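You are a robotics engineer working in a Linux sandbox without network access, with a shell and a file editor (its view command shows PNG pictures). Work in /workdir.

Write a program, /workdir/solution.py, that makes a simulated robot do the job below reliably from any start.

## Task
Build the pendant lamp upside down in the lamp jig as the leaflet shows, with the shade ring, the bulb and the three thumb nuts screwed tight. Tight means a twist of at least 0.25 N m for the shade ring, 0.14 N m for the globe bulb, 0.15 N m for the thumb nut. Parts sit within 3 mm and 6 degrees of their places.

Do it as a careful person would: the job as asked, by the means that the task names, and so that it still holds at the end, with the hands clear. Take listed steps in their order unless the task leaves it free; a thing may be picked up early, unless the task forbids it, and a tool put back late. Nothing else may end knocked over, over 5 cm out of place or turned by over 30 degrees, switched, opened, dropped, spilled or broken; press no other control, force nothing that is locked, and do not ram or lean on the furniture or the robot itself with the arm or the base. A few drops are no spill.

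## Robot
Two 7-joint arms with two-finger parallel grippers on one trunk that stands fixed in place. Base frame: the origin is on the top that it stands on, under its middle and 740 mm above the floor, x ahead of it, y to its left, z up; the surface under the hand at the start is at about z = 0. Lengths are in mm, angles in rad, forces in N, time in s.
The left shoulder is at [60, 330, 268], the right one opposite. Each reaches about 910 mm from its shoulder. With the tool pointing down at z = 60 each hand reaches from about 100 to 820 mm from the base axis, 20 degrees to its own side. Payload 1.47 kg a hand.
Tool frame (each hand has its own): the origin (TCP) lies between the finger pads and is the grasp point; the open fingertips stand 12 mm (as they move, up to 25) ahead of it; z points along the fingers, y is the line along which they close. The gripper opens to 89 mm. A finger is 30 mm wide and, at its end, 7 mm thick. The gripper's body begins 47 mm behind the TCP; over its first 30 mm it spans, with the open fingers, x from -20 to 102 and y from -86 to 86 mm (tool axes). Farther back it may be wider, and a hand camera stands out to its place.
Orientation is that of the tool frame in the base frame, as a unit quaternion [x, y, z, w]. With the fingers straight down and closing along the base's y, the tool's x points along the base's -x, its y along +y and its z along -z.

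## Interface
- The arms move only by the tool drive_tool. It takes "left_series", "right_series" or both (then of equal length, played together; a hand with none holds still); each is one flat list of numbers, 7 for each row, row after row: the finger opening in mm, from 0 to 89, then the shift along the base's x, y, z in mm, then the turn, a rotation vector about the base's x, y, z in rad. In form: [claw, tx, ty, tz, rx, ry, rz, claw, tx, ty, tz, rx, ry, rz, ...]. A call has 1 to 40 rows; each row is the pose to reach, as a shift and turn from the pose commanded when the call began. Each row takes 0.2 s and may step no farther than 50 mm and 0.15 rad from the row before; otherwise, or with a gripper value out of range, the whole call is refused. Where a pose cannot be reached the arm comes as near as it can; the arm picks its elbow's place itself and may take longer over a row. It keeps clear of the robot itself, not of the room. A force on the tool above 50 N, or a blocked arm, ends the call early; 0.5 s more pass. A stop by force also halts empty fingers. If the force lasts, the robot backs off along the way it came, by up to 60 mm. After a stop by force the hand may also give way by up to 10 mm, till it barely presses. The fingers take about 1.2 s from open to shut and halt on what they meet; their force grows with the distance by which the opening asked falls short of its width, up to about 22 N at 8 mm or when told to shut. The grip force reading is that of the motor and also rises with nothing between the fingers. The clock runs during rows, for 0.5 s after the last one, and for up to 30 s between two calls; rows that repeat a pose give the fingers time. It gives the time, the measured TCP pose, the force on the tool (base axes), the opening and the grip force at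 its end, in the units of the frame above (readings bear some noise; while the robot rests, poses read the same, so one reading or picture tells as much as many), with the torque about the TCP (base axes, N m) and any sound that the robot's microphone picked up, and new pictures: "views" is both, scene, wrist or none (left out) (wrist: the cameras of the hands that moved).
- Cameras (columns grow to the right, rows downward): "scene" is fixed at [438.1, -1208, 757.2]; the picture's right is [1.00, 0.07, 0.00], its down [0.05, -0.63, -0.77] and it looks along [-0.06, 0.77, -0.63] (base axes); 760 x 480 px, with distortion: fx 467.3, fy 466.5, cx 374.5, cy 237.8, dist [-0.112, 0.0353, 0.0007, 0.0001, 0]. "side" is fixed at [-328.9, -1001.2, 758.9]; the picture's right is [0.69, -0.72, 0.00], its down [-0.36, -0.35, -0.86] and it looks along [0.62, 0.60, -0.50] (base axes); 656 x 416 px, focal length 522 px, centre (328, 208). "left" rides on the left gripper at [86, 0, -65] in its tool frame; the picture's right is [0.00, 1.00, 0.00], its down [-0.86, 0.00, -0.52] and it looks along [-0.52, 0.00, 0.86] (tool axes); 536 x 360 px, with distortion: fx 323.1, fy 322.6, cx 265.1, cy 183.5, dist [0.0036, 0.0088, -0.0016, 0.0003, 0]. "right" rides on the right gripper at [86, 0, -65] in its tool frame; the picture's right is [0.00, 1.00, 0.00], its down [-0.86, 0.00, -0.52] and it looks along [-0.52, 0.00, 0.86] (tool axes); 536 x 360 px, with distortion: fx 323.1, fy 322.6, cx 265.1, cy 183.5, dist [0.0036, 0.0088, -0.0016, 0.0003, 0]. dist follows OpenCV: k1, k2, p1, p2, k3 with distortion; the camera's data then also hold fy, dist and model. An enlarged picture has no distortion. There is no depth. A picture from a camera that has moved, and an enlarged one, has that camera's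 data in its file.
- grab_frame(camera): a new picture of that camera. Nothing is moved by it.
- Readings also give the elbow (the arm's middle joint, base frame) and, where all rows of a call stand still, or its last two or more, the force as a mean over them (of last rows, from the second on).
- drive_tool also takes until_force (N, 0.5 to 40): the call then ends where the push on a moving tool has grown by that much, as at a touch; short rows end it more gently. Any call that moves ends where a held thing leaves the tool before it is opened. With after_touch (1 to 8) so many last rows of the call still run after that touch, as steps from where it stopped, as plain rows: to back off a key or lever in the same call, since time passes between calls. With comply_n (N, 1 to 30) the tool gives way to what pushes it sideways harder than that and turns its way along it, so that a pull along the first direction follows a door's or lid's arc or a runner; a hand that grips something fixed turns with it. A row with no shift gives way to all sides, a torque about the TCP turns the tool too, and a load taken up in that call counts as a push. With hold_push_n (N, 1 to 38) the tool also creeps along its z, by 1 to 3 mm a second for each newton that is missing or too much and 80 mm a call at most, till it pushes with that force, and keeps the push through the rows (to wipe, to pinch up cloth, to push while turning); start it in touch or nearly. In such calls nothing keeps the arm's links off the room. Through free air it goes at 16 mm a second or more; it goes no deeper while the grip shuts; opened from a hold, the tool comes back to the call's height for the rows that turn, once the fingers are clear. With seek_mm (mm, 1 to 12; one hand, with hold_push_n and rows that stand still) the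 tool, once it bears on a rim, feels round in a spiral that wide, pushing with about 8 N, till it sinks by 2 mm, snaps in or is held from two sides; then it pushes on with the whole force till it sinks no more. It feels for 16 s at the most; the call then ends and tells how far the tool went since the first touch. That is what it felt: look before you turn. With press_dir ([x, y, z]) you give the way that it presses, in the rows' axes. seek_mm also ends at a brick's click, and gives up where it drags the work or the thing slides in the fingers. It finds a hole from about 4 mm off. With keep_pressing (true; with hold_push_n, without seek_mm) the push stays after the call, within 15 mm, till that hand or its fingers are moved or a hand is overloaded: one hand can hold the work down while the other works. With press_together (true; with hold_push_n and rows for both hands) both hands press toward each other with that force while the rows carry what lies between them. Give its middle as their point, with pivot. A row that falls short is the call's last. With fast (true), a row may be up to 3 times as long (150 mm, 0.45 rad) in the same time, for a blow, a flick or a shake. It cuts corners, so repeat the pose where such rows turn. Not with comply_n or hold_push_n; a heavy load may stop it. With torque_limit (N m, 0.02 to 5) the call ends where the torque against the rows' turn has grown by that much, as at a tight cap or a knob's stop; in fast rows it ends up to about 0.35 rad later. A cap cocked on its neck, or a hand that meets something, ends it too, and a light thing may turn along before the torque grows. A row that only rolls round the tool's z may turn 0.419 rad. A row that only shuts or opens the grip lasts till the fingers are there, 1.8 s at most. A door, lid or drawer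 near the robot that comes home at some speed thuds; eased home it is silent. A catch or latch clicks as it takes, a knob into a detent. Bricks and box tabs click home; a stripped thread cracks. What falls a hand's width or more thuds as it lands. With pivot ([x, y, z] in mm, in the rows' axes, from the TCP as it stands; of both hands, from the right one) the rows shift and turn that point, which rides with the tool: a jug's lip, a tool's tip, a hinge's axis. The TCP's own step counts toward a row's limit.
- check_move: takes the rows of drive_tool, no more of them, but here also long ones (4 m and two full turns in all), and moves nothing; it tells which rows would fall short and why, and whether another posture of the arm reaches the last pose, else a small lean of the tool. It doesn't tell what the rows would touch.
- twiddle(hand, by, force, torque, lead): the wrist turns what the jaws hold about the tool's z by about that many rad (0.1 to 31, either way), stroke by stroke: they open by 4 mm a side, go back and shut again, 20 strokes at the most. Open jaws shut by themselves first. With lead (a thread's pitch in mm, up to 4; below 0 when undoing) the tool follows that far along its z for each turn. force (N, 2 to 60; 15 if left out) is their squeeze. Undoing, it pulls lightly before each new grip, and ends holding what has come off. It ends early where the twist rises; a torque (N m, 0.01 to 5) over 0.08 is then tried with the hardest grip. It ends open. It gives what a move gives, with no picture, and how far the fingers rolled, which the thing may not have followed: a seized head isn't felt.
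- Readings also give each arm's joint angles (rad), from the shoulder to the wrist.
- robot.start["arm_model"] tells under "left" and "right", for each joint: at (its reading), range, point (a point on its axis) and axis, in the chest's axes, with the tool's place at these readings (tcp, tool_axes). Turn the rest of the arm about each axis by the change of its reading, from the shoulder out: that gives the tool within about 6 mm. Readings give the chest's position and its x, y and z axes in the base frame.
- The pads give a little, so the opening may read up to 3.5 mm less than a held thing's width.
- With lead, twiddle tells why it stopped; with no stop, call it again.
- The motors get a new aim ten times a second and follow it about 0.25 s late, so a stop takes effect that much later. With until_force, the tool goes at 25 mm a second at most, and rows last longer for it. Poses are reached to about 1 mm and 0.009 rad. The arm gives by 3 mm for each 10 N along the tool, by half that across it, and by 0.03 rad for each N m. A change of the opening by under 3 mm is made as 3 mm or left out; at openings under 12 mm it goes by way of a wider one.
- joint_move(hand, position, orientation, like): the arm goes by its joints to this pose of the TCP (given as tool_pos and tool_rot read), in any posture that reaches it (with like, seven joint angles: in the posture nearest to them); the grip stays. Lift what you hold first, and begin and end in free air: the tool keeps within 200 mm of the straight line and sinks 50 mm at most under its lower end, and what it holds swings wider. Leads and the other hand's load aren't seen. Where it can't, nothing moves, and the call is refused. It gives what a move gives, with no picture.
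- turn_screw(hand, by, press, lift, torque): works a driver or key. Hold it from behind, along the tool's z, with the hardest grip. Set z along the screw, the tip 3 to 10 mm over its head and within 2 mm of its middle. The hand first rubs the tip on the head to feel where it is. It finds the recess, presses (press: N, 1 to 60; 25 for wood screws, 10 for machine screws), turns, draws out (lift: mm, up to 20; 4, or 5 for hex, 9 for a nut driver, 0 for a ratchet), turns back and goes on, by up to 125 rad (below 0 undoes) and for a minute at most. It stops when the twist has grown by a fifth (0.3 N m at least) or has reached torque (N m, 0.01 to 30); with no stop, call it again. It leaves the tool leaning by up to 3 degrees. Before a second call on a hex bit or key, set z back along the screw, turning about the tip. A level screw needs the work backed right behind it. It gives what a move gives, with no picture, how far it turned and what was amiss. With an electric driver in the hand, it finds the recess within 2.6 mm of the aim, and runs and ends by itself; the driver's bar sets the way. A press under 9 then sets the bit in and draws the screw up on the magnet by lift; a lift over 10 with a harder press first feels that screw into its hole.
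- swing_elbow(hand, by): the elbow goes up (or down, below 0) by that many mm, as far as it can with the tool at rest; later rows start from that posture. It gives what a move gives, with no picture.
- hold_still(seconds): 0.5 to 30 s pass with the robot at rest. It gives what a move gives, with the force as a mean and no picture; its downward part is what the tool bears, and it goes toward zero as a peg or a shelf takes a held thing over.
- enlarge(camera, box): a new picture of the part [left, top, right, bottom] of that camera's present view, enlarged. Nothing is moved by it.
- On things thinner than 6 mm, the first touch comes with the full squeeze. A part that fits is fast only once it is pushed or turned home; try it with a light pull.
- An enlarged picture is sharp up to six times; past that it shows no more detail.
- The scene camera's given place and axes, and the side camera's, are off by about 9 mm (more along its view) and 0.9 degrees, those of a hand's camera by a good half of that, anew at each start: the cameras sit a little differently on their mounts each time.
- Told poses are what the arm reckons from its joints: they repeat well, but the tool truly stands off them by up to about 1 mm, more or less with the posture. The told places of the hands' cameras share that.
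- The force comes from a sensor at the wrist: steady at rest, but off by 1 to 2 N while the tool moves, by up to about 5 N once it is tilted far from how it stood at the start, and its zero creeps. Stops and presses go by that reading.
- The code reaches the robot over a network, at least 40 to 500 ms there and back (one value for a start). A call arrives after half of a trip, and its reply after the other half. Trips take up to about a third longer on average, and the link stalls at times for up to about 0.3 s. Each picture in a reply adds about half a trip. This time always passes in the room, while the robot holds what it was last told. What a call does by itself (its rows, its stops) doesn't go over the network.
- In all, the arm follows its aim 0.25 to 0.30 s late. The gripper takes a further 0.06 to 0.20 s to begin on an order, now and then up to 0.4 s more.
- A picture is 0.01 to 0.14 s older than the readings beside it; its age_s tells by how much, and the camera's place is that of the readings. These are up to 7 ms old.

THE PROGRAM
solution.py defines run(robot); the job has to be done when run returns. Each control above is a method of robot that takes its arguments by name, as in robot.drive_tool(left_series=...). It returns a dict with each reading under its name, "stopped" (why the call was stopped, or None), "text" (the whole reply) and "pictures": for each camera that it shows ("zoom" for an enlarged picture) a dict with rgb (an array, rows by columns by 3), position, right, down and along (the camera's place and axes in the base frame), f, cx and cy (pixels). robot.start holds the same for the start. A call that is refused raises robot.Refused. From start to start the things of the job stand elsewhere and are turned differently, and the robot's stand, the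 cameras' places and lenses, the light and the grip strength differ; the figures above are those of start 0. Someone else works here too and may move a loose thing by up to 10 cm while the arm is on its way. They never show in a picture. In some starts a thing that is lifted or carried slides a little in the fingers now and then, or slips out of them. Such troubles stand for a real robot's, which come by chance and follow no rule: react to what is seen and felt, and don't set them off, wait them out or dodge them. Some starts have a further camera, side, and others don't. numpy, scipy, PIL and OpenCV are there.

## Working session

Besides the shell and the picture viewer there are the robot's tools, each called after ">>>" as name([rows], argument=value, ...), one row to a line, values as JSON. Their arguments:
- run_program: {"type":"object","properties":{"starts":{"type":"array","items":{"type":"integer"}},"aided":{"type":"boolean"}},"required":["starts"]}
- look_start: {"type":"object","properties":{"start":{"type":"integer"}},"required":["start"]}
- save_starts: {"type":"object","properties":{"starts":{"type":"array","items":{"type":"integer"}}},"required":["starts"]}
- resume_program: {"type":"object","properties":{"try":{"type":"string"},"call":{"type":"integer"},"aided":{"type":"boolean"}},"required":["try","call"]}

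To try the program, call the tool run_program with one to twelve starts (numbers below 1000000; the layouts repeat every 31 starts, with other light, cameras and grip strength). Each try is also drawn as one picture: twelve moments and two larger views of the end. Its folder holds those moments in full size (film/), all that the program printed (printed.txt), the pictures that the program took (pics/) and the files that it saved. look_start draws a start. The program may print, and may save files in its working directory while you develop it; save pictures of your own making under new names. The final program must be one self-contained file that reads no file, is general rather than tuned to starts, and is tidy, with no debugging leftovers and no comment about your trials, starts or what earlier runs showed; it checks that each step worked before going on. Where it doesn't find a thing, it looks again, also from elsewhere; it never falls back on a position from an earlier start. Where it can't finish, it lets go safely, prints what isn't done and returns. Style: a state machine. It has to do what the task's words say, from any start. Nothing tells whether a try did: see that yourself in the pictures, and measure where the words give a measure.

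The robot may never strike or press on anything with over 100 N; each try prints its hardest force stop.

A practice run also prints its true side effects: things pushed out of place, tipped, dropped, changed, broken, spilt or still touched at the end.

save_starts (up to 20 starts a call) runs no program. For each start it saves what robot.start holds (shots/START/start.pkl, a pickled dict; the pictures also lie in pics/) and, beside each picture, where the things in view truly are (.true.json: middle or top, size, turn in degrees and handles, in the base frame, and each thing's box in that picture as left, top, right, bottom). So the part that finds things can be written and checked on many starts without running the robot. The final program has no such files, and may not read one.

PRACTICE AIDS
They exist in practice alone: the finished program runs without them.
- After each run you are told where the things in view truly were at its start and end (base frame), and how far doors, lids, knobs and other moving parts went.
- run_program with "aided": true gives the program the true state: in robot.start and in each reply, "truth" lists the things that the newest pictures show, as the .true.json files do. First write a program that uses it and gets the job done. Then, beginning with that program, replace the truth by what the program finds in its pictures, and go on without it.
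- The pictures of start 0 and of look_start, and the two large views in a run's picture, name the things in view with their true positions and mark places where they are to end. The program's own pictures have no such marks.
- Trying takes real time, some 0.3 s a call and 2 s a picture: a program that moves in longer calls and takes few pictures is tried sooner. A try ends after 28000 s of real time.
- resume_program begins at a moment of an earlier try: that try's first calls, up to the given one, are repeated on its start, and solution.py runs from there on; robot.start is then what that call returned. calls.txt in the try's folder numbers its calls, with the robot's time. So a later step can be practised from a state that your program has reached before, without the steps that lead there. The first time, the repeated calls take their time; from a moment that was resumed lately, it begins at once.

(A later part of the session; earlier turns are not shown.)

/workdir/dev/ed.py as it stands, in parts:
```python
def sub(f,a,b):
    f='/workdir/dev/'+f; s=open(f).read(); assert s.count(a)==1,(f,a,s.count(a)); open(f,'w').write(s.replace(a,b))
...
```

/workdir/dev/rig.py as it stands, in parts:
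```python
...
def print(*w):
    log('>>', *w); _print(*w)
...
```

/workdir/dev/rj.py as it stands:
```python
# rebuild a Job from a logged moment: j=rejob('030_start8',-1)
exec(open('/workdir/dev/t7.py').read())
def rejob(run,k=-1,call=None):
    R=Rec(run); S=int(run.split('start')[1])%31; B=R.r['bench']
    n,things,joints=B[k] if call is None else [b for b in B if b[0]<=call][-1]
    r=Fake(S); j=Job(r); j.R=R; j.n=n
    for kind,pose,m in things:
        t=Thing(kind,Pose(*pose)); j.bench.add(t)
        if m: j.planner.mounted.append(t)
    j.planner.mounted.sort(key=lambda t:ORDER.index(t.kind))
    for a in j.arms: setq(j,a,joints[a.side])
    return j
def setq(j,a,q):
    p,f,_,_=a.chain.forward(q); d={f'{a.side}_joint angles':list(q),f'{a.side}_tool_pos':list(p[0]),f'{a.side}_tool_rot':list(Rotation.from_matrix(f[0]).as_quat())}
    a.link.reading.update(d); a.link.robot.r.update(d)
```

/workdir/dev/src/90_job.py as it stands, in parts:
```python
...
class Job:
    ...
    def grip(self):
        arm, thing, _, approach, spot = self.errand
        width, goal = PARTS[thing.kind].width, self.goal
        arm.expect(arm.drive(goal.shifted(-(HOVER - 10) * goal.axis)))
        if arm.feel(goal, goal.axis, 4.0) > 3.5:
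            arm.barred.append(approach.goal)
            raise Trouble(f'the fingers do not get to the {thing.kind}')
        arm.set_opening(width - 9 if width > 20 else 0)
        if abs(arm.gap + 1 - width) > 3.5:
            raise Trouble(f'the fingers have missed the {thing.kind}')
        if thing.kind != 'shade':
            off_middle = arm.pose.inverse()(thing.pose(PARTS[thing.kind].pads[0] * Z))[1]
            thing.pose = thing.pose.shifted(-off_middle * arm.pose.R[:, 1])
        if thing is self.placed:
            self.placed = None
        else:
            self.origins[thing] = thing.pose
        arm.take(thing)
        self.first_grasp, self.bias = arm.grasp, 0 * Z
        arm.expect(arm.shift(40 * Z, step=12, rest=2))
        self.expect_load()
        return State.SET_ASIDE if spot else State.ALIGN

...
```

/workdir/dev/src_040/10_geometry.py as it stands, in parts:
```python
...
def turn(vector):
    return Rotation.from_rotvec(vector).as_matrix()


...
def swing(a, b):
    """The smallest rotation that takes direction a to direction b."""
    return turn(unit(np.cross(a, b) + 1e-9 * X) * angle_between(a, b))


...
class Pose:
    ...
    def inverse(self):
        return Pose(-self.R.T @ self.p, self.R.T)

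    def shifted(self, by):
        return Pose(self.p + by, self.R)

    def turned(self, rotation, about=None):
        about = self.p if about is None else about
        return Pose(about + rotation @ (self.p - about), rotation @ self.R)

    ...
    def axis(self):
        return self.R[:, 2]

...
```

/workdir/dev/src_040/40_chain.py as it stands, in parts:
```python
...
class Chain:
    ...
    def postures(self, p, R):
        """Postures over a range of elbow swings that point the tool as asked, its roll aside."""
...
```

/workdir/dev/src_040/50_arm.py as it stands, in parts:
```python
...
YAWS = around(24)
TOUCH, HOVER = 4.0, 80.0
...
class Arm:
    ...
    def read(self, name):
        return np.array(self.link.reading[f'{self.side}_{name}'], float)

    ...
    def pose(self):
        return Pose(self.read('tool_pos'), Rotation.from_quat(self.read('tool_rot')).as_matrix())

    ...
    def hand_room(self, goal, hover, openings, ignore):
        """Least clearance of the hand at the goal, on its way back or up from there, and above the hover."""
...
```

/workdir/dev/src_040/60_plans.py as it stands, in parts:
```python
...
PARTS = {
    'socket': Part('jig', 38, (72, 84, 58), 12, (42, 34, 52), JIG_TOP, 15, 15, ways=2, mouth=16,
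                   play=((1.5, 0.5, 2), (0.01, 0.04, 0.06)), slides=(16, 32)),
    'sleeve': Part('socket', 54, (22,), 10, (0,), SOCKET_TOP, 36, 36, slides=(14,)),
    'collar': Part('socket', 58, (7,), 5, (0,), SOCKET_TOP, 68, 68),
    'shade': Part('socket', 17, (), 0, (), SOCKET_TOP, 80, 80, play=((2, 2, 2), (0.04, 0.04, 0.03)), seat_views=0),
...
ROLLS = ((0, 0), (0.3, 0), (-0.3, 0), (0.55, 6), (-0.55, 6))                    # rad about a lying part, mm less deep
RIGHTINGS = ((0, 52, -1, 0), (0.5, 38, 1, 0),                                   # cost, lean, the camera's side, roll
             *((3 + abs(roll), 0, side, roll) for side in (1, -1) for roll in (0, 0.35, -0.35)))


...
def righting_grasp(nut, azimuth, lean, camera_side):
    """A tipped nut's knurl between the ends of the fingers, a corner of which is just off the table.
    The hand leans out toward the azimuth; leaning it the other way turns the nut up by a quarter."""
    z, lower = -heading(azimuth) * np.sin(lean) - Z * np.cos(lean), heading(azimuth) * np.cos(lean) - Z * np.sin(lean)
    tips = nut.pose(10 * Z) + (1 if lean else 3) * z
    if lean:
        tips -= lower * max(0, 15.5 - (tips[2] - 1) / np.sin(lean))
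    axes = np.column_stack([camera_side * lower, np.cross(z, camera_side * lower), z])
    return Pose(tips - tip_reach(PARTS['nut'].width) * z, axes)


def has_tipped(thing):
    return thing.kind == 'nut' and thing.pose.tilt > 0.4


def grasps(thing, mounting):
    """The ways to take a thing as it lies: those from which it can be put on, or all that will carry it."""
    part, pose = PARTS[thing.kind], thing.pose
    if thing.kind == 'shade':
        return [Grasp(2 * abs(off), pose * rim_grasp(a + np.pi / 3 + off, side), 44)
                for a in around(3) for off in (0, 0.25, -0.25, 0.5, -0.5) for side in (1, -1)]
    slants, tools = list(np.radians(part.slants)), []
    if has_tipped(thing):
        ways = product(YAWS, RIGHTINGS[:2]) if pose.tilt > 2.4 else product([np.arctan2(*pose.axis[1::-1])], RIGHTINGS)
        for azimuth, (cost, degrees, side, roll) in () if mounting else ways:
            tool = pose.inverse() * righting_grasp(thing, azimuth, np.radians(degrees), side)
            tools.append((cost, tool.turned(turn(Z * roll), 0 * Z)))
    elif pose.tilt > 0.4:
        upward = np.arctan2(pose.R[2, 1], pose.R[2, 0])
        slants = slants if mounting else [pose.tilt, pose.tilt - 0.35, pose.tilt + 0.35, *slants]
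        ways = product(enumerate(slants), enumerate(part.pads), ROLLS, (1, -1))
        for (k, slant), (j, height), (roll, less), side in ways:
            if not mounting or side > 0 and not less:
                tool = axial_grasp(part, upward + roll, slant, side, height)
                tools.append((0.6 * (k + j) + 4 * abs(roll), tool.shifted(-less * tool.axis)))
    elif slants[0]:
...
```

```bash
cd /workdir; cat dev/src/50_arm.py; cat dev/c16.py
```

```text
# ---------------------------------------------------------------------------
# One arm: readings, straight moves, planned travel
# ---------------------------------------------------------------------------

YAWS = around(24)
TOUCH, HOVER = 4.0, 80.0


class Trouble(Exception):
    """A step did not work as planned."""


class Approach(NamedTuple):
    """A goal for the tool, the pose from which it is driven to, and the posture there."""
    cost: float
    goal: Pose
    hover: Pose
    joints: np.ndarray


class Link:
    """The robot, with its newest readings."""

    def __init__(self, robot):
        self.robot, self.reading = robot, dict(robot.start)

    def call(self, control, **arguments):
        try:
            reply = getattr(self.robot, control)(**arguments)
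        except self.robot.Refused as refusal:
            return {'stopped': f'refused: {refusal}'}
        if 'left_tool_pos' in reply:
            self.reading = reply
        return reply


class Arm:
    def __init__(self, link, side, bench):
        self.link, self.side, self.bench, self.eye = link, side, bench, Eye()
        chest = Pose(link.reading['chest position'], np.array(link.reading['chest axes']).T)
        self.chain = Chain(link.reading['arm_model'][side], chest)
        bench.shoulders.append(self.chain.shoulder)
        self.opening, self.steady = min(89.0, self.gap), self.pose
        self.other = self.load = self.grasp = None
        self.parked, self.barred, self.known_postures = False, [], {}

    def read(self, name):
        return np.array(self.link.reading[f'{self.side}_{name}'], float)

    @property
    def pose(self):
        return Pose(self.read('tool_pos'), Rotation.from_quat(self.read('tool_rot')).as_matrix())

    @property
    def joints(self):
        return self.read('joint angles')

    @property
    def gap(self):
        return float(self.read('finger_gap'))

    def look(self):
        reply = self.link.call('grab_frame', camera=self.side)
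        self.expect(reply.get('stopped'))
        return Picture(reply['pictures'][self.side], self.pose.p, self.gap, self.eye)

    # -- straight moves

    def expect(self, stopped):
        """Raises unless the call ran to its end."""
        if stopped:
            raise Trouble(stopped)

    def act(self, control, **arguments):
        """Makes a call that moves this arm; gives why it was stopped, if it was."""
        self.parked = False
        stopped = self.link.call(control, **arguments)['stopped']
        self.steady = self.pose
        if self.load is not None:
            self.load.pose = self.pose * self.grasp
        return stopped

    def shift(self, by, spin=(0, 0, 0), step=40.0, rest=0, **options):
        """Moves in a straight line at the present opening. The tool ends a little off what it is told, each time
        otherwise; the steady pose, from which further moves are reckoned, evens that out."""
        by, spin, start = np.array(by, float), np.array(spin, float), self.steady
        count = int(np.clip(np.ceil(max(np.linalg.norm(by) / step, np.linalg.norm(spin) / 0.14)), 1, 40 - rest))
        shares = np.minimum(np.arange(1, count + rest + 1) / count, 1)
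        series = [float(value) for share in shares for value in (self.opening, *(by * share), *(spin * share))]
        stopped = self.act('drive_tool', **{self.side + '_series': series}, **options)
        share = np.clip((self.pose.p - start.p) @ by / (by @ by + 1e-9), 0, 1) if stopped else 1
        told = start.turned(turn(spin * share)).shifted(by * share)
        miss, twist = self.pose.p - told.p, turn_vector(self.pose.R @ told.R.T)
        if np.linalg.norm(miss) < 1.5 and np.linalg.norm(twist) < 0.015:
            self.steady = told.turned(turn(0.3 * twist)).shifted(0.3 * miss)
        return stopped

    def drive(self, goal, **options):
        return self.shift(goal.p - self.steady.p, turn_vector(goal.R @ self.steady.R.T), **options)

    def feel(self, goal, direction, step):
        """Creeps along the line to the goal till something bears on the tool; gives how far short it ended."""
        unloaded, short = self.read('force'), (goal.p - self.pose.p) @ direction
        for _ in range(20):
            remainder, before = max(short - 12 * step, 0), short
            stopped = self.drive(goal.shifted(-direction * remainder), step=step, until_force=TOUCH)
            if stopped and 'as much as was asked' not in stopped:
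                raise Trouble(stopped)
            short = (goal.p - self.pose.p) @ direction
            if before - short < 0.8 or not (stopped or remainder) or (unloaded - self.read('force')) @ direction > 2.2:
                break
        return short

    def set_opening(self, opening):
        opening = float(np.clip(opening, 0, 89))
        if abs(opening - self.gap) > 2 or abs(opening - self.opening) > 2:
            self.opening = opening
            self.shift((0, 0, 0), rest=1)

    def take(self, thing):
        self.load, self.grasp = thing, self.pose.inverse() * thing.pose

    def holds(self):
        return self.load is not None and self.gap > self.opening + 3.5

    def let_go(self, opening):
        """Opens the fingers and draws them back from what they held."""
        self.load = None
        self.set_opening(opening)
        if self.pose.p[2] < 290:
            self.expect(self.shift(-HOVER * self.pose.axis, step=20))

    # -- clearance

    def balls(self):
        """The balls of the hand, and the corners of its load."""
        if self.load is None:
            return hand_balls(self.gap)
        hull = self.grasp(self.load.shape.hull)
        return np.vstack([hand_balls(self.gap), np.column_stack([hull, np.zeros(len(hull))])])

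    def bulk(self, q, balls):
        """Centres and radii of the balls of the links and, after them, of the hand, in these postures."""
        place, frame, _, _ = self.chain.forward(q)
        links, radii = self.chain.link_balls(q)
        hand = balls[:, :3] @ frame.transpose(0, 2, 1) + place[:, None]
        return np.hstack([links, hand]), np.append(radii, balls[:, 3])

    def arm_room(self, q, balls, ignore=(), mind_other=False):
        """Least clearance, in each posture, of the links from things and of the whole arm from walls and robot."""
        centres, radii = self.bulk(q, balls[(balls[:, 3] > 8) | (balls[:, 3] == 0)])
        free = np.min([self.bench.wall_distance(centres), mast_distance(centres),
                       column_distance(centres, self.other.chain.shoulder)], 0)
        links, wrist = centres[:, :LINK_BALLS], LINK_BALLS - 3
        free[:, wrist:] = np.minimum(free[:, wrist:], column_distance(centres[:, wrist:], self.chain.shoulder))
        free[:, :LINK_BALLS] = np.min([free[:, :LINK_BALLS], self.bench.distance(links, ignore), links[..., 2]], 0)
        if mind_other:
            far, far_radii = self.other.bulk(self.other.joints, self.other.balls())
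            free = np.minimum(free, (np.linalg.norm(centres[:, :, None] - far[0], axis=-1) - far_radii).min(2))
        return (free - radii).min(1)

    def hand_room(self, goal, hover, openings, ignore):
        """Least clearance of the hand at the goal, on its way back or up from there, and above the hover."""
        balls = np.vstack([hand_balls(opening) for opening in openings])
        centres, radii = goal(balls[:, :3]), balls[:, 3]
        if (centres[:, 2] - radii - 8 * (radii > 8)).min() < -1.0:
            return -np.inf
        ways = np.array([-goal.axis * d for d in (0, 12, 28, 48, 70)] + [Z * 20, Z * 45]
                        + [hover.p - goal.p + Z * d for d in np.linspace(0, 100, 9)])
        return (self.bench.distance(centres + ways[:, None], ignore, 64.0) - radii - 4 * (radii > 8)).min()

    # -- postures

    def postures(self, goal, ignore=()):
        """(cost, joints) of the postures that reach the goal, best first."""
        key = (*np.round(goal.p / 4), *np.round(goal.axis * 40))
        if key not in self.known_postures:
            self.known_postures[key] = self.chain.postures(goal.p, goal.R)
        if not len(self.known_postures[key]):
            return []
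        q = self.chain.rolled(self.known_postures[key], goal.R)
        free, slack = self.arm_room(q, hand_balls(60), ignore), self.chain.slack(q)
        cost = (0.5 * q[:, 2] ** 2 + 0.05 * np.abs(q - self.joints).sum(1) + np.maximum(0, 40 - free) / 20
                + 6 * np.maximum(0, 0.45 - slack[:, 6]) + 6 * np.maximum(0, 0.25 - slack[:, :6].min(1))
                + 4 * np.maximum(0, np.abs(q[:, 3] - 2.0) - 0.7) + 5 * np.clip(0.35 - q[:, 5], 0, 0.5)
                + np.maximum(0, np.abs(q[:, 4]) - 1.0)
                + max(0, 300 - flat_distance(goal.p, self.other.chain.shoulder)) / 35)
        usable = (free > 0) & (slack.min(1) > 0.08) & (q[:, 3] > 0.5)
        return [(cost[k], q[k]) for k in np.argsort(cost) if usable[k]]

    def follow(self, q, goal):
        """The joints that a straight move from q to the goal would end in, or None."""
        place, frame, _, _ = self.chain.forward(q)
        spin = turn_vector(goal.R @ frame[0].T)
        count = int(max(1, np.linalg.norm(goal.p - place[0]) / 50, np.linalg.norm(spin) / 0.2))
        q = np.atleast_2d(q)
        for share in np.arange(1, count + 1) / count:
            q, arrived = self.chain.solve(q, place[0] + (goal.p - place[0]) * share, turn(spin * share) @ frame[0],
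                                          list(range(7)), rounds=8)
            if not arrived[0] or self.chain.slack(q).min() < -0.02 or q[0, 3] < 0.42:
                return None
        return q[0]

    def is_barred(self, goal):
        return any(np.linalg.norm(goal.p - bar.p) < 5 and np.allclose(goal.R, bar.R, atol=0.4)
                   and goal.axis @ bar.axis > 0.99 for bar in self.barred)

    def approaches(self, goals, back=0.0, up=0.0, openings=(), ignore=(), enough=24):
        """Yields the ways to these (cost, goal), best first, each from a hover that far back or up."""
        rated = []
        for cost, goal in goals:
            hover = goal.shifted(up * Z - back * goal.axis)
            room = self.hand_room(goal, hover, openings, ignore) if openings else 99
            if room > 0.5 and not self.is_barred(goal):
                rated.append((cost + max(0, 14 - room) / 4, goal, hover))
        rated.sort(key=lambda way: way[0])
        for first in range(0, len(rated), enough):
            ways = [(cost + more, goal, hover, q) for cost, goal, hover in rated[first:first + enough]
                    for more, q in self.postures(goal, ignore)[:2]]
            for cost, goal, hover, q in sorted(ways, key=lambda way: way[0]):
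                q = self.follow(q, hover)
                if q is not None and self.arm_room(q, hand_balls(60), ignore)[0] > 0:
                    yield Approach(cost, goal, hover, q)

    # -- travel

    def clearances(self, q):
        """In each posture: the room of hand and load among the things, and that of the arm in the room."""
        balls = self.balls()
        centres, radii = self.bulk(q, balls)
        centres, radii = centres[:, LINK_BALLS:], radii[LINK_BALLS:]
        room = (np.minimum(self.bench.distance(centres, [self.load]), centres[..., 2]) - radii).min(1)
        return room, self.arm_room(q, balls, [self.load], mind_other=True)

    def pieces(self, start, end):
        """Postures that cut a move by the joints into pieces so short that the robot makes no detour in them."""
        strides = [1.5] * 6 + [7.0] if self.load is None else [0.8] * 6 + [1.2]
        return np.linspace(start, end, 1 + int(np.ceil((np.abs(end - start) / strides).max() + 1e-6)))

    def can_swing(self, start, end):
        """Whether a move by the joints keeps near straight lines, clear of all, and the shade about level."""
        stops = self.pieces(start, end)
        q = np.linspace(stops[:-1], stops[1:], int(3 + np.abs(stops[1] - start).max() / 0.04))
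        place, frame, _, _ = self.chain.forward(q.reshape(-1, 7))
        place = place.reshape(len(q), -1, 3)
        chords = np.linspace(place[0], place[-1], len(q))
        if np.linalg.norm(place - chords, axis=-1).max() > 190 or (place - place[[0, -1]].min(0))[..., 2].min() < -45:
            return False
        if self.load is not None and self.load.kind == 'shade' and (frame @ self.grasp.axis)[:, 2].min() < np.cos(0.4):
            return False
        room, free = self.clearances(q.reshape(-1, 7))
        return room.min() > 20 and free.min() > min(10, free[0] - 3, max(free[-1] - 3, 0))

    def trace(self, poses, q):
        """Each of these poses with its joints, for as far as the way through them is free."""
        joints = [q]
        for pose in poses[1:]:
            q = self.follow(q, pose)
            if q is None or q[1] < -1.2:
                break
            joints.append(q)
        room, free = self.clearances(np.array(joints))
        blocked = (room < min(3, room[0] - 1.5)) | (free < min(0, free[0] - 3))
        return list(zip(poses, joints))[:blocked.argmax() if blocked.any() else None]

    def ascent(self, pose, q, aside=0 * Z):
        """The poses and joints on the way straight up, after a step aside, for as far as it is free."""
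        corner = pose.shifted(aside)
        step = [pose.shifted(d * unit(aside)) for d in np.arange(0, np.linalg.norm(aside), 15)]
        rise = [corner.shifted(Z * d) for d in np.arange(0, max(420 - corner.p[2], 1), 15)]
        return self.trace(step + rise, q)[len(step):]

    def can_glide(self, q, *corners):
        """Whether straight moves through these poses are free."""
        poses = [corners[0]]
        for a, b in zip(corners, corners[1:]):
            spin = turn_vector(b.R @ a.R.T)
            shares = np.linspace(0, 1, int(2 + np.linalg.norm(b.p - a.p) / 15 + np.linalg.norm(spin) / 0.06))[1:]
            poses += [a.turned(turn(spin * share)).shifted((b.p - a.p) * share) for share in shares]
        stages = self.trace(poses, q)
        return len(stages) == len(poses) and self.clearances(np.array([q for _, q in stages]))[0].min() > 15

    def waypoints(self, *poses):
        """Postures high up, in front of the shoulder and toward these poses, by way of which a swing may go."""
        shoulder, found = self.chain.shoulder * (X + Y), []
        for pose, place in product(poses, [shoulder + 400 * X, *(pose.p * (X + Y) for pose in poses)]):
            reach = np.clip(flat_distance(place, shoulder), 330, 520)
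            q = self.chain.postures(shoulder + reach * unit(place - shoulder) + 350 * Z, pose.R)
            found += list(self.chain.rolled(q, pose.R)) if len(q) else []
        return sorted((q for q in found if self.chain.slack(q).min() > 0.08),
                      key=lambda q: abs(q[2]) + abs(q[4]) / 2)[:24]

    def route(self, goal, q, swinging):
        """The lowest way to the goal: (straight legs, postures to swing to, the pose that those end in)."""
        def stage(stages, height):
            return next((stage for stage in stages if stage[0].p[2] >= height), stages[-1])

        def ways_up(asides):
            return [stages for stages in (self.ascent(self.pose, self.joints, aside) for aside in asides) if stages]

        descent, ascents = self.ascent(goal, q), ways_up(np.outer((0, 45, 90), -self.pose.axis))
        if all(stages[-1][0].p[2] < 240 for stages in ascents):
            ascents += sorted(ways_up(60 * heading(around(8))), key=lambda stages: -len(stages))[:3]
        swing_from = ascents if swinging else []
        for stages in swing_from:
            for height in np.arange(min(stages[0][0].p[2], goal.p[2]), 420, 15):
                (up, start), (over, end) = stage(stages, height), stage(descent, height)
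                if self.can_swing(start, end):
                    return [stages[0][0], up], [end], over
        for stages, height in product(ascents, (260, 340)):
            (up, start), (over, _) = stage(stages, height), stage(descent, height)
            if self.can_glide(start, up, over, goal):
                return [stages[0][0], up, over], [], over
        waypoints = self.waypoints(self.pose, goal)
        for stages, height in product(swing_from, (260, 340, 420)):
            (up, start), (over, end) = stage(stages, height), stage(descent, height)
            firsts = [way for way in waypoints if self.can_swing(start, way)][:6]
            lasts = [way for way in waypoints if firsts and self.can_swing(way, end)][:6]
            for first, last in sorted(product(firsts, lasts), key=lambda pair: pair[0] is not pair[1]):
                if first is last or self.can_swing(first, last):
                    return [stages[0][0], up], [first, end] if first is last else [first, last, end], over
        return None

    def swing_to(self, q, pose=None):
        """Goes by the joints to this posture, and there to just this pose; gives why it was stopped, if it was."""
        stops = self.pieces(self.joints, q)[1:]
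        poses = [Pose(place, frame) for place, frame in zip(*self.chain.forward(stops)[:2])]
        for stop, goal in zip(stops, [*poses[:-1], pose or poses[-1]]):
            stopped = self.act('joint_move', hand=self.side, position=goal.p.tolist(), like=stop.tolist(),
                               orientation=Rotation.from_matrix(goal.R).as_quat().tolist())
            if stopped:
                return stopped
        return None

    def travel(self, approach, swinging=True):
        """Brings the tool to the hover, in straight lines if a swing is refused; False if there is no way."""
        route = self.route(approach.hover, approach.joints, swinging)
        if route is None:
            return False
        legs, stops, over = route
        for leg in legs:
            if np.linalg.norm(leg.p - self.pose.p) > 3 or np.linalg.norm(turn_vector(leg.R @ self.pose.R.T)) > 0.05:
                self.expect(self.drive(leg))
            if np.linalg.norm(leg.p - self.pose.p) > 10:
                return False
        for stop in stops:
            stopped = self.swing_to(stop, over if stop is stops[-1] else None)
            if stopped and stopped.startswith('refused'):
                return self.travel(approach, swinging=False)
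            self.expect(stopped)
        if over.p[2] > approach.hover.p[2] + 2:
            self.expect(self.drive(approach.hover))
        return np.linalg.norm(self.pose.p - approach.hover.p) < 6

    def go(self, approaches):
        """Travels to the first of the approaches that can be got to."""
        for approach in islice(approaches, 8):
            if self.travel(approach):
                return approach
        raise Trouble(f'the {self.side} hand finds no way')

    def go_above(self, place):
        return self.go(self.approaches([(0, tool_down(place, yaw)) for yaw in YAWS]))

    def look_around(self, place):
        """Four pictures from above the place, a quarter turn apart."""
        self.set_opening(89)
        self.go_above(place)
        q, pose, pictures = self.joints, self.pose, []
        sense = self.chain.forward(q)[3][0, 6, 2]
        for roll in np.array([-2.36, -0.79, 0.79, 2.36]) * (1 if q[6] < 0 else -1):
            self.expect(self.swing_to(np.append(q[:6], roll), pose.turned(turn(Z * (roll - q[6]) * sense))))
            pictures.append(self.look())
        return pictures

    def park(self):
        """Out of the other arm's way, as far to its own side as the room allows."""
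        if not self.parked:
            shoulder = self.chain.shoulder
            places = [shoulder * (X + Y) + 400 * heading(b * np.sign(shoulder[1])) + 370 * Z for b in (1.0, 0.55, 0.05)]
            self.go(self.approaches([(3 * k, tool_down(place, yaw)) for k, place in enumerate(places) for yaw in YAWS]))
            self.parked = True
exec(open('/workdir/dev/rj.py').read())
# cramped arm: can it re-pose?
j=rejob('040_start1051',-1); arm=j.right; arm.link.reading['right_finger_gap']=33.7; j.left.parked=True
nut=[t for t in j.planner.loose if t.kind=='nut' and t.pose.p[2]>100][0]
top=nut.pose(16*Z); place=top+Z*(HOVER+10); last=arm.pose.R[:,0]; print('arm_over',j.arm_over(place).side)
goals=[tool_down(place,y) for y in YAWS]
for ap in islice(arm.approaches([(3*abs(g.R[:,0]@last+0.5),g) for g in goals]),4):
    r=arm.route(ap.hover,ap.joints,True); print(round(ap.cost,2),ap.joints,r and ([l.p for l in r[0]],r[1]))
# leaning shade
j=rejob('040_start1075',call=182); R=j.R; ns=[n for n in R.r['pics'] if n>182]
j.bench.things.remove(j.bench.one('shade')); sc=j.scout; ims=[]
for k in (0,4,8,12,20):
    P=[R.pic(n) for n in ns[k:k+4]]; place=P[0].tool.p; t0=time.time()
    sc.discover(P,np.maximum(place-380,(60,-2000,0)),place+380); s=j.bench.one('shade')
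    print(ns[k],place,round(time.time()-t0,1),s and (s.pose(47*Z),np.degrees(s.pose.tilt),s.pose.axis,np.degrees(s.pose.yaw)%120,s.pose(s.shape.hull)[:,2].min()))
    if s: j.bench.things.remove(s); keep=s
j.bench.add(keep); P=R.pic(242); print('sight',sc.sight(keep,[P],150),keep.pose(47*Z),np.degrees(keep.pose.tilt),keep.pose.axis,np.degrees(keep.pose.yaw)%120)
sheet([show(P,[keep],k=2,crop=False)[:,:700],show(R.pic(203),[keep],k=2,crop=False)[:,200:800]],2)
e=j.planner.next_errand(); print(e and (e.arm.side,e.thing.kind,e.spot,e.approach.cost,e.approach.goal.p))
```

```bash
cd /workdir; (python3 dev/c13.py 040_start1041 039_start1027 040_start1047 040_start1064 > /tmp/c13.txt 2>&1 &) ; cat > dev/c17.py <<'EOF'
exec(open('/workdir/dev/rj.py').read())
for call in (475,484,493):
    j=rejob('040_start1037',call=call)
    for t in j.planner.loose: print(call,t.kind,t.pose.p,t.pose.axis,np.degrees(t.pose.tilt))
    for t in j.bench.things:
        if t.kind not in PARTS: print('  ',t.kind,t.pose.p,t.pose.yaw)
    nut=[t for t in j.planner.loose if has_tipped(t)]
    if nut:
        nut=nut[0]
        for g in grasps(nut,False):
            print(round(g.cost,2),g.opening,g.tool.p,g.tool.axis,[round(a.hand_room(g.tool,g.tool.shifted(-HOVER*g.tool.axis),(22,g.opening),[nut]),1) for a in j.arms[:1]],[len(a.postures(g.tool,[nut])) for a in j.arms])
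EOF
python3 dev/c17.py; cat dev/src/15_shapes.py; grep -n "LYING" dev/src/*.py | head
```

```text
475 nut [533.39 -57.49  10.08] [0.69 0.73 0.  ] 89.99999999999999
   leaflet [ 580.16 -177.98    8.83] -0.006463122491417873
   block [ 483.66 -310.58    0.  ] 1.5709220518398803
   jig [ 404.34 -130.02   -0.36] 1.56761661240208
   rest [295.45 -58.11   0.  ] 1.2241787700638211
0 40 [550.72 -39.24  27.97] [-0.54 -0.57 -0.62] [np.float64(-33.8)] [0, 0]
2 30 [550.72 -39.24  27.97] [-0.54 -0.57 -0.62] [np.float64(-33.8)] [0, 0]
0.5 40 [548.91 -41.15  29.42] [-0.42 -0.45 -0.79] [np.float64(-23.0)] [11, 0]
2.5 30 [548.91 -41.15  29.42] [-0.42 -0.45 -0.79] [np.float64(-23.0)] [11, 0]
3 40 [540.28 -50.24  31.04] [ 0.  0. -1.] [np.float64(-22.5)] [11, 7]
5 30 [540.28 -50.24  31.04] [ 0.  0. -1.] [np.float64(-22.5)] [11, 7]
3.35 40 [545.49 -55.19  29.77] [-0.25  0.24 -0.94] [np.float64(-14.6)] [11, 11]
5.35 30 [545.49 -55.19  29.77] [-0.25  0.24 -0.94] [np.float64(-14.6)] [11, 11]
3.35 40 [535.06 -45.29  29.77] [ 0.25 -0.24 -0.94] [np.float64(-15.7)] [7, 2]
5.35 30 [535.06 -45.29  29.77] [ 0.25 -0.24 -0.94] [np.float64(-15.7)] [7, 2]
3 40 [540.28 -50.24  31.04] [ 0.  0. -1.] [np.float64(-22.3)] [11, 6]
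5 30 [540.28 -50.24  31.04] [ 0.  0. -1.] [np.float64(-22.3)] [11, 6]
3.35 40 [545.49 -55.19  29.77] [-0.25  0.24 -0.94] [np.float64(-18.0)] [11, 9]
5.35 30 [545.49 -55.19  29.77] [-0.25  0.24 -0.94] [np.float64(-18.0)] [11, 9]
3.35 40 [535.06 -45.29  29.77] [ 0.25 -0.24 -0.94] [np.float64(-19.7)] [7, 2]
5.35 30 [535.06 -45.29  29.77] [ 0.25 -0.24 -0.94] [np.float64(-19.7)] [7, 2]
484 nut [532.23 -56.35   9.95] [0.7  0.71 0.  ] 89.99999999999999
   leaflet [ 580.16 -177.98    8.83] -0.006463122491417873
   block [ 483.66 -310.58    0.  ] 1.5709220518398803
   jig [ 404.34 -130.02   -0.36] 1.56761661240208
   rest [295.45 -58.11   0.  ] 1.2241787700638211
0 40 [549.86 -38.53  27.97] [-0.55 -0.56 -0.62] [np.float64(-35.2)] [0, 0]
2 30 [549.86 -38.53  27.97] [-0.55 -0.56 -0.62] [np.float64(-35.2)] [0, 0]
0.5 40 [547.97 -40.44  29.42] [-0.43 -0.44 -0.79] [np.float64(-24.0)] [11, 0]
2.5 30 [547.97 -40.44  29.42] [-0.43 -0.44 -0.79] [np.float64(-24.0)] [11, 0]
3 40 [539.27 -49.24  30.91] [-0. -0. -1.] [np.float64(-22.2)] [11, 6]
5 30 [539.27 -49.24  30.91] [-0. -0. -1.] [np.float64(-22.2)] [11, 6]
3.35 40 [544.37 -54.29  29.64] [-0.24  0.24 -0.94] [np.float64(-14.4)] [11, 11]
5.35 30 [544.37 -54.29  29.64] [-0.24  0.24 -0.94] [np.float64(-14.4)] [11, 11]
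3.35 40 [534.16 -44.18  29.64] [ 0.24 -0.24 -0.94] [np.float64(-15.8)] [7, 2]
5.35 30 [534.16 -44.18  29.64] [ 0.24 -0.24 -0.94] [np.float64(-15.8)] [7, 2]
3 40 [539.27 -49.24  30.91] [-0. -0. -1.] [np.float64(-22.0)] [11, 5]
5 30 [539.27 -49.24  30.91] [-0. -0. -1.] [np.float64(-22.0)] [11, 5]
3.35 40 [544.37 -54.29  29.64] [-0.24  0.24 -0.94] [np.float64(-18.5)] [11, 9]
5.35 30 [544.37 -54.29  29.64] [-0.24  0.24 -0.94] [np.float64(-18.5)] [11, 9]
3.35 40 [534.16 -44.18  29.64] [ 0.24 -0.24 -0.94] [np.float64(-20.6)] [7, 2]
5.35 30 [534.16 -44.18  29.64] [ 0.24 -0.24 -0.94] [np.float64(-20.6)] [7, 2]
493 nut [532.52 -56.54  10.15] [0.68 0.74 0.  ] 89.99999999999999
   leaflet [ 580.16 -177.98    8.83] -0.006463122491417873
   block [ 483.66 -310.58    0.  ] 1.5709220518398803
   jig [ 404.34 -130.02   -0.36] 1.56761661240208
   rest [295.45 -58.11   0.  ] 1.2241787700638211
0 40 [549.59 -37.97  27.97] [-0.53 -0.58 -0.62] [np.float64(-31.7)] [0, 0]
2 30 [549.59 -37.97  27.97] [-0.53 -0.58 -0.62] [np.float64(-31.7)] [0, 0]
0.5 40 [547.83 -39.88  29.42] [-0.42 -0.45 -0.79] [np.float64(-20.4)] [11, 0]
2.5 30 [547.83 -39.88  29.42] [-0.42 -0.45 -0.79] [np.float64(-20.4)] [11, 0]
3 40 [539.29 -49.18  31.11] [ 0.  0. -1.] [np.float64(-22.5)] [11, 6]
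5 30 [539.29 -49.18  31.11] [ 0.  0. -1.] [np.float64(-22.5)] [11, 6]
3.35 40 [544.58 -54.04  29.84] [-0.25  0.23 -0.94] [np.float64(-13.2)] [11, 11]
5.35 30 [544.58 -54.04  29.84] [-0.25  0.23 -0.94] [np.float64(-13.2)] [11, 11]
3.35 40 [534.   -44.32  29.84] [ 0.25 -0.23 -0.94] [np.float64(-15.7)] [7, 1]
5.35 30 [534.   -44.32  29.84] [ 0.25 -0.23 -0.94] [np.float64(-15.7)] [7, 1]
3 40 [539.29 -49.18  31.11] [ 0.  0. -1.] [np.float64(-22.3)] [11, 5]
5 30 [539.29 -49.18  31.11] [ 0.  0. -1.] [np.float64(-22.3)] [11, 5]
3.35 40 [544.58 -54.04  29.84] [-0.25  0.23 -0.94] [np.float64(-17.8)] [11, 9]
5.35 30 [544.58 -54.04  29.84] [-0.25  0.23 -0.94] [np.float64(-17.8)] [11, 9]
3.35 40 [534.   -44.32  29.84] [ 0.25 -0.23 -0.94] [np.float64(-19.6)] [7, 1]
5.35 30 [534.   -44.32  29.84] [ 0.25 -0.23 -0.94] [np.float64(-19.6)] [7, 1]


# ---------------------------------------------------------------------------
# The things on the bench; each frame sits on the axis, at the underside
# ---------------------------------------------------------------------------

def tube(inner, outer, height, bevel=0.8, foot=0.9, at=(0, 0, 0)):
    """Its outer wall begins at the height of the foot."""
    outside = [(outer, foot), (outer, height - bevel)]
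    rims = outside + [(outer - bevel, height), (inner + bevel, height), (inner, height - bevel), (inner, min(foot, 2))]
    return Lathe([(inner + bevel, 0), (outer - foot, 0)] + rims, rims, [outside] * (height > 8), at)


JIG_TOP, REST_TOP, TAB, SOCKET_TOP = 45.0, 15.0, 30.0, 102.0
SHADE_RIM, STUD_CIRCLE, STUD_TOP = 80.0, 110.0, 94.0
GLOBE, GLOBE_RADIUS = 60.0, 24.0
KNOB_FOOT, KNOB_TOP = 52.0, 69.0
STUDS = STUD_CIRCLE * heading(around(3))
LEAFLET_FACE = Pose(R=turn(Y * np.radians(35)))

BOWL = [(41 + 58.5 * np.sin(a), 80 - 80 * np.cos(a)) for a in np.linspace(0, 1.533, 16)]
NECK = [(4, 0), (10, 3.5), (13, 6.7), (13, 22), (13.3, 23), (14.1, 28), (15.8, 35), (18.8, 43), (21, 48)]
KNURL = [(6.4, 0), (6.4, 5.2), (11.1, 5.3), (11.2, 15.2), (10.45, 16), (3.8, 16), (3, 15.2)]
ARCH = np.linspace(0.14, np.pi / 2, 22)[:, None]

SHAPES = {
    'jig': Shape(Slab((-45, -40, 0), (45, 40, JIG_TOP), 'top'), Slab((-60, -11, 0), (60, 11, 6)),
                 Slab((-13.8, -3.7, 20), (13.8, 3.7, JIG_TOP), 'top', solid=False)),
    'block': Shape(Slab((-75, -35, 0), (75, 35, 38), 'top')),
    'rest': Shape(Slab((-37.5, -37.5, 0), (37.5, 37.5, 3), 'top'),
                  *(Slab((12 * side, -37.5, 0), (20 * side, 37.5, REST_TOP), 'top') for side in (1, -1))),
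    'leaflet': Shape(Slab((0, -210, 0), (120, 210, 322), pose=LEAFLET_FACE),
                     *(Wire(LEAFLET_FACE(np.linspace(a, b, 40)), 0) for a, b in (
                         ((0, -210, 2), (0, 210, 2)), ((0, -210, 2), (0, -210, 200)), ((0, 210, 2), (0, 210, 200)))),
                     margin=6),
    'socket': Shape(Lathe([(0, TAB), (23.6, TAB), (24.8, 31), (24.8, 34.7), (23.6, 36), (19.1, 36), (19.1, 99.7),
                           (17.5, SOCKET_TOP), (13.9, SOCKET_TOP), (13.9, 79.5), (0, 79.5)],
                          [(19, 99.6), (13.9, SOCKET_TOP), (13.9, 79.5), (5.1, 79.5), (24.8, 34.7), (24.8, 31),
                           (19.1, 36), (23.6, TAB)],
                          [[(19.1, 37), (19.1, 81)], [(18.9, 84), (18.9, 99)]]),
                    Plate([(-13.05, TAB), (-13.05, 3.5), (-9.6, 0), (9.6, 0), (13.05, 3.5), (13.05, TAB)],
                          5.8, (13.4, 7.1))),
    'sleeve': Shape(tube(19.45, 27.05, 32, 0.6)),
    'collar': Shape(tube(19.5, 29, 12)),
    'washer': Shape(tube(19.4, 27.9, 3.6, 0.1, 1.8)),
    'ring': Shape(tube(19.3, 28.4, 14)),
    'nut': Shape(Lathe([(3, 0)] + KNURL, [(3.3, 0)] + KNURL, [KNURL[:2], KNURL[2:4]])),
    'bulb': Shape(Ball((0, 0, GLOBE), GLOBE_RADIUS),
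                  Lathe([(0, 0)] + NECK + [(0, 48)], [(13, 6.7), (13.3, 22.8)], [NECK])),
    'shade': Shape(Lathe([(19.7, 0)] + BOWL + [(120, 77), (120, 80), (98, 80)]
                         + [(r - 1.5, z + 2 - z / 40) for r, z in BOWL[::-1]] + [(19.7, 2)],
                         [(98, 80), (120, 80), (19.7, 2)], [BOWL]),
                   *(Lathe([(0, 80), (3, 80), (3, 93), (2, STUD_TOP), (0, STUD_TOP)],
                           [(2.8, 93.3)], [[(3, 81), (3, 93)]], at) for at in STUDS)),
    'stud': Shape(Lathe([(0, 0), (11, 0), (11, 3), (3, 3), (3, 13), (2, 14), (0, 14)],
                        [(11, 2.5), (2.8, 13.3), (2, 14)], [[(3, 4), (3, 13)]])),
    'guard': Shape(Lathe([(0, 46), (60, 36), (92, 0), (100, 0), (90, 26), (62, 44), (0, 55)], opaque=False),
                   Lathe([(0, KNOB_FOOT), (12, KNOB_FOOT), (12, 68), (11, KNOB_TOP), (0, KNOB_TOP)],
                         [(12, 68), (11, KNOB_TOP)], [[(12, 55), (12, 68)]]),
                   Lathe([(96.4, 2), (98.2, 0.2), (100, 2), (98.2, 3.8)]),
                   Wire(98.2 * heading(np.linspace(0, 2 * np.pi, 91)) + 2 * Z, 1.95),
                   *(Wire(98.2 * np.sin(ARCH) * heading(a + np.pi / 6) + (2 + 50 * np.cos(ARCH)) * Z, 1.45)
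                     for a in around(6)),
                   *(tube(3.6, 11, 3, 0.7, 0.7, at) for at in STUDS)),
}
dev/src/30_finding.py:29:LYING = {'socket': 95, 'bulb': 79}
dev/src/30_finding.py:39:    'bulb': Looks([('white', (0, 0, GLOBE), 32), ('white', (0, 0, 25), 22)], [resting('bulb', LYING['bulb'])]),
dev/src/30_finding.py:45:                    [Pose(), *(resting('socket', degrees) for degrees in (LYING['socket'], 60, 47))]),
dev/src/60_plans.py:239:        if thing.kind in LYING or hand[2] < 0.5:
dev/src/60_plans.py:241:            rest = resting(thing.kind, LYING.get(thing.kind, 90)) * hand_on_top
dev/src/90_job.py:178:        arm.expect(arm.drive(goal.shifted((LIFT - 6 if thing.kind in LYING else 30) * Z)))
dev/src/90_job.py:179:        if arm.feel(goal.shifted(-7 * Z), -Z, 1.5) > (LIFT if thing.kind in LYING else 11 + 3 * self.troubles[thing]):
```

```bash
cd /workdir; cat > dev/c18.py <<'EOF'
exec(open('/workdir/dev/rj.py').read())
j=rejob('040_start1037',call=484)
nut=[t for t in j.planner.loose if has_tipped(t)][0]; pose=nut.pose
az0=np.arctan2(*pose.axis[1::-1])
for skew in (0,0.3,-0.3,0.5,-0.5,np.pi,np.pi+0.3,np.pi-0.3,np.pi/2,-np.pi/2):
  for lean in (0,22,38,52,65):
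    out=[]
    for side in (1,-1):
      for roll in (0,0.35,-0.35):
        tool=pose*((pose.inverse()*righting_grasp(nut,az0+skew,np.radians(lean),side)).turned(turn(Z*roll),0*Z))
        r=j.left.hand_room(tool,tool.shifted(-HOVER*tool.axis),(22,30),[nut])
        out.append('%6.1f%s'%(r,'*' if r>0.5 and any(len(a.postures(tool,[nut])) for a in j.arms) else ' '))
    print('%5.2f %2d'%(skew,lean),*out)
EOF
python3 dev/c18.py; grep -n "def hand_balls" -A28 dev/src/*.py
```

```text
 0.00  0  -22.2   -14.4   -15.8   -22.0   -18.5   -20.6 
 0.00 22  -29.0    -inf    -inf   -16.0    -inf    -inf 
 0.00 38  -24.0    -inf    -inf   -15.5    -inf    -inf 
 0.00 52   -inf    -inf    -inf   -35.2    -inf    -inf 
 0.00 65   -inf    -inf    -inf    -inf    -inf    -inf 
 0.30  0  -20.1    -6.6   -16.8   -22.7    -6.6   -22.3 
 0.30 22   -1.4    -inf    -inf   -16.0    -inf    -inf 
 0.30 38   -7.1    -inf    -inf    -7.1    -inf    -inf 
 0.30 52   -inf    -inf    -inf   -15.3    -inf    -inf 
 0.30 65   -inf    -inf    -inf    -inf    -inf    -inf 
-0.30  0  -22.2   -30.4   -20.2   -21.5   -21.4   -22.2 
-0.30 22  -46.8    -inf    -inf   -16.0    -inf    -inf 
-0.30 38  -54.6    -inf    -inf   -30.7    -inf    -inf 
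-0.30 52   -inf    -inf    -inf   -59.6    -inf    -inf 
-0.30 65   -inf    -inf    -inf    -inf    -inf    -inf 
 0.50  0  -14.3    -inf    -inf   -14.6    -inf    -inf 
 0.50 22    4.0*  -12.2    -inf   -16.0   -12.2    -inf 
 0.50 38   -3.5    -inf    -inf    -3.5    -inf    -inf 
 0.50 52   -inf    -inf    -inf   -10.4    -inf    -inf 
 0.50 65   -inf    -inf    -inf    -inf    -inf    -inf 
-0.50  0  -22.2    -inf    -inf   -22.0    -inf    -inf 
-0.50 22  -53.3    -inf   -27.5   -16.0    -inf   -17.5 
-0.50 38  -74.7    -inf    -inf   -39.6    -inf    -inf 
-0.50 52   -inf    -inf    -inf   -78.9    -inf    -inf 
-0.50 65   -inf    -inf    -inf    -inf    -inf    -inf 
 3.14  0  -22.0   -18.5   -20.6   -22.2   -14.4   -15.8 
 3.14 22  -55.1    -inf    -inf   -55.1    -inf    -inf 
 3.14 38  -50.5    -inf    -inf   -50.5    -inf    -inf 
 3.14 52   -inf    -inf    -inf   -51.3    -inf    -inf 
 3.14 65   -inf    -inf    -inf    -inf    -inf    -inf 
 3.44  0  -22.7    -6.6   -22.3   -20.1    -6.6   -16.8 
 3.44 22  -48.5    -inf    -inf   -48.5    -inf    -inf 
 3.44 38  -56.3    -inf    -inf   -56.3    -inf    -inf 
 3.44 52   -inf    -inf    -inf   -51.0    -inf    -inf 
 3.44 65   -inf    -inf    -inf    -inf    -inf    -inf 
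 2.84  0  -21.5   -21.4   -22.2   -22.2   -30.4   -20.2 
 2.84 22  -56.6    -inf    -inf   -56.6    -inf    -inf 
 2.84 38  -53.2    -inf    -inf   -53.2    -inf    -inf 
 2.84 52   -inf    -inf    -inf   -59.1    -inf    -inf 
 2.84 65   -inf    -inf    -inf    -inf    -inf    -inf 
 1.57  0  -23.7    -2.2   -25.1   -23.7   -28.7   -25.1 
 1.57 22  -25.4   -25.0    -inf   -25.4   -25.0   -12.9 
 1.57 38  -16.8   -28.3    -inf   -16.8   -28.3    -inf 
 1.57 52   -inf   -17.8    -inf    -6.4   -17.8    -inf 
 1.57 65   -inf    -inf    -inf    -inf   -12.4    -inf 
-1.57  0  -23.7   -28.7   -25.1   -23.7    -2.2   -25.1 
-1.57 22  -31.7    -inf   -22.4    -0.2   -25.6   -22.4 
-1.57 38  -57.9    -inf   -22.4   -16.9    -inf    -8.2 
-1.57 52   -inf    -inf   -45.7   -46.3    -inf    -4.4 
-1.57 65   -inf    -inf    -inf    -inf    -inf   -26.0 
dev/src/40_chain.py:23:def hand_balls(opening):
dev/src/40_chain.py-24-    """Balls (x, y, z, radius) in the tool frame that fill the fingers, the body and the camera."""
dev/src/40_chain.py-25-    half, tip = opening / 2, tip_reach(opening)
dev/src/40_chain.py-26-    balls = [(x, side * (half + out), tip - back, radius) for side in (1, -1)
dev/src/40_chain.py-27-             for out, back, radius, span in ((3.6, 3.6, 3.7, 12.5), (3.6, 10, 3.7, 12.5), (6, 20, 6.5, 9.5),
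dev/src/40_chain.py-28-                                             (6, 32, 7, 9), (11, 46, 10, 8), (26, 61, 13, 6))
dev/src/40_chain.py-29-             for x in np.linspace(-span, span, 5 if radius < 5 else 3)]
dev/src/40_chain.py-30-    balls += [(x, side * (half + out), tip - 0.5, 0) for x, side, out in product((-15, 15), (1, -1), (0, 6.5))]
dev/src/40_chain.py-31-    balls += [(0, y, -68, 21) for y in (-30, 0, 30)] + [(0, y, -95, 30) for y in (-28, 28)]
dev/src/40_chain.py-32-    balls += [(0, 0, -125, 43), (0, 0, -165, 46), (55, 0, -100, 10), (72, 0, -88, 10), (-43, 0, -92, 19)]
dev/src/40_chain.py-33-    balls += [(x, y, z, 13) for y in (-9, 9) for x, z in ((86, -67), (93, -80))]
dev/src/40_chain.py-34-    return np.array(balls, float)
dev/src/40_chain.py-35-
dev/src/40_chain.py-36-
dev/src/40_chain.py-37-class Chain:
dev/src/40_chain.py-38-    """Kinematics of one arm; every method takes a batch of joint vectors."""
dev/src/40_chain.py-39-
dev/src/40_chain.py-40-    def __init__(self, model, chest):
dev/src/40_chain.py-41-        self.limits = np.array(model['range'])
dev/src/40_chain.py-42-        self.zero = np.array(model['at'])
dev/src/40_chain.py-43-        self.axes = unit(np.array(model['axis']) @ chest.R.T)
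dev/src/40_chain.py-44-        self.points = chest(model['point'])
dev/src/40_chain.py-45-        self.tcp = chest(model['tcp'])
dev/src/40_chain.py-46-        self.tool = turn(turn_vector(chest.R @ np.array(model['tool_axes']).T))
dev/src/40_chain.py-47-        self.crosses = [np.cross(axis, np.eye(3)).T for axis in self.axes]
dev/src/40_chain.py-48-        self.shoulder = self.points[1]
dev/src/40_chain.py-49-
dev/src/40_chain.py-50-    def forward(self, q):
dev/src/40_chain.py-51-        """Tool places, tool axes, joint places and joint axes."""
```

```bash
cd /workdir; cp -r dev/src dev/src_041pre; cat > /tmp/p.py <<'EOF'
exec(open('/workdir/dev/ed.py').read())
sub('src/60_plans.py','''RIGHTINGS = ((0, 52, -1, 0), (0.5, 38, 1, 0),                                   # cost, lean, the camera's side, roll
             *((3 + abs(roll), 0, side, roll) for side in (1, -1) for roll in (0, 0.35, -0.35)))
''','''RIGHTINGS = ((0, 52, -1, 0), (0.5, 38, 1, 0), (3, 22, 1, 0), (3, 22, -1, 0),    # cost, lean, the camera's side, roll
             *((3 + abs(roll), 0, side, roll) for side in (1, -1) for roll in (0, 0.35, -0.35)))
SKEWS = [(end + 7 * abs(skew), end + skew)                                      # cost, rad off a lying nut's axis
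         for end in (0, np.pi) for skew in (0, 0.25, -0.25, 0.5, -0.5)]
''')
sub('src/60_plans.py','''    tips = nut.pose(10 * Z) + (1 if lean else 3) * z
''','''    tips = nut.pose(10 * Z) + (1 if lean > 0.5 else 3) * z
''')
sub('src/60_plans.py','''        ways = product(YAWS, RIGHTINGS[:2]) if pose.tilt > 2.4 else product([np.arctan2(*pose.axis[1::-1])], RIGHTINGS)
        for azimuth, (cost, degrees, side, roll) in () if mounting else ways:
            tool = pose.inverse() * righting_grasp(thing, azimuth, np.radians(degrees), side)
            tools.append((cost, tool.turned(turn(Z * roll), 0 * Z)))
''','''        ways = product([(0, yaw) for yaw in YAWS], RIGHTINGS[:2]) if pose.tilt > 2.4 else product(SKEWS, RIGHTINGS)
        for (more, skew), (cost, degrees, side, roll) in () if mounting else ways:
            tool = righting_grasp(thing, np.arctan2(*pose.axis[1::-1]) + skew, np.radians(degrees), side)
            tools.append((cost + more, (pose.inverse() * tool).turned(turn(Z * roll), 0 * Z)))
''')
sub('src/90_job.py','''            off_middle = arm.pose.inverse()(thing.pose(PARTS[thing.kind].pads[0] * Z))[1]
            thing.pose = thing.pose.shifted(-off_middle * arm.pose.R[:, 1])
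''','''            thing.pose = squeezed(thing, arm.pose)
''')
sub('src/60_plans.py','''def grasps(thing, mounting):''','''def squeezed(thing, tool):
    """The pose that a part takes as the fingers shut on it: midway between them and, a tipped nut, square to them."""
    pose, across = thing.pose, tool.R[:, 1]
    held = pose(PARTS[thing.kind].pads[0] * Z)
    if has_tipped(thing):
        pose = pose.turned(swing(pose.axis, pose.axis - (pose.axis @ across) * across), held)
    return pose.shifted((tool.p - held) @ across * across)


def grasps(thing, mounting):''')
EOF
python3 /tmp/p.py; grep -n "def swing" -A8 dev/src/10_geometry.py; grep -n "def turned" -A6 dev/src/10_geometry.py; cat dev/t7.py | head -30; cat /tmp/c13.txt
```

```text
43:def swing(a, b):
44-    """The smallest rotation that takes direction a to direction b."""
45-    return turn(unit(np.cross(a, b) + 1e-9 * X) * angle_between(a, b))
46-
47-
48-def angle_between(a, b):
49-    return float(np.arccos(np.clip(unit(a) @ unit(b), -1, 1)))
50-
51-
81:    def turned(self, rotation, about=None):
82-        about = self.p if about is None else about
83-        return Pose(about + rotation @ (self.p - about), rotation @ self.R)
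84-
85-    @property
86-    def axis(self):
87-        return self.R[:, 2]
exec(open('/workdir/dev/dl.py').read()); exec(open('/workdir/dev/fake.py').read())
LY={9:(56,(555,-184),10),13:(46,(566,-278),-1),10:(95,(527,-205),-24),15:(95,(556,-132),83),19:(95,(365,-210),150),25:(95,(421,-235),-102),30:(95,(381,-358),193)}
def world(s):
    T=true_things(s); L=s%31; J={4:(405,270),26:(405,320),16:(305,-130)}.get(L,(405,-130))
    for t in T:
        if t.kind=='socket' and L in LY: d,c,y=LY[L]; t.pose=upright((*c,0),np.radians(y))*resting('socket',d)*upright((0,0,0),np.pi/2)
        if t.kind=='bulb' and L in(9,13): t.pose=t.pose.turned(turn(Z*np.radians(72)),t.middle)
        if t.kind in('shade','guard'): t.pose.p[2]=0
    return T+[Thing('jig',upright((*J,0),np.pi/2))]
if __name__=='__main__' and sys.argv[0].endswith('t7.py'):
  for s in [int(a) for a in sys.argv[1:]]:
    link=Link(Fake(s)); bench=Bench(); L,R=Arm(link,'left',bench),Arm(link,'right',bench); L.other,R.other=R,L
    for t in world(s): bench.add(t)
    pl=Planner(bench,[L,R]); out=[]; t0=time.time(); worst=0
    while pl.loose:
        t1=time.time(); e=pl.next_errand(); worst=max(worst,time.time()-t1)
        if e is None: out.append('STUCK '+pl.loose[0].kind); break
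        t=e.thing; tag=f'{e.arm.side[0].upper()}:{t.kind[:4]}'+(f'/{np.degrees(angle_between(e.approach.goal.axis,-Z)):.0f}' if e.approach.goal.axis[2]>-.99 else '')+(f'({e.approach.cost:.0f})' if e.approach.cost>2 else '')
        if e.spot: out.append(tag+f'>{e.spot.p[0]:.0f},{e.spot.p[1]:.0f}'); t.pose=e.spot; pl.spent_spots[t].append(t.middle)
        else:
            g=e.approach.goal.inverse()*t.pose; m=next(pl.mountings(e.arm,t,g)); out.append(tag+(f'[{m.cost:.0f}]' if m.cost>2 else '')); t.pose=(m.goal*g).shifted(Z*(PARTS[t.kind].seat-PARTS[t.kind].stop-3)); pl.mounted.append(t)
        e.arm.parked=False; e.arm.other.parked=True
    print(s,f'{time.time()-t0:.0f}s/{worst:.0f}',' '.join(out),flush=True)
040_start1041 [] []
```

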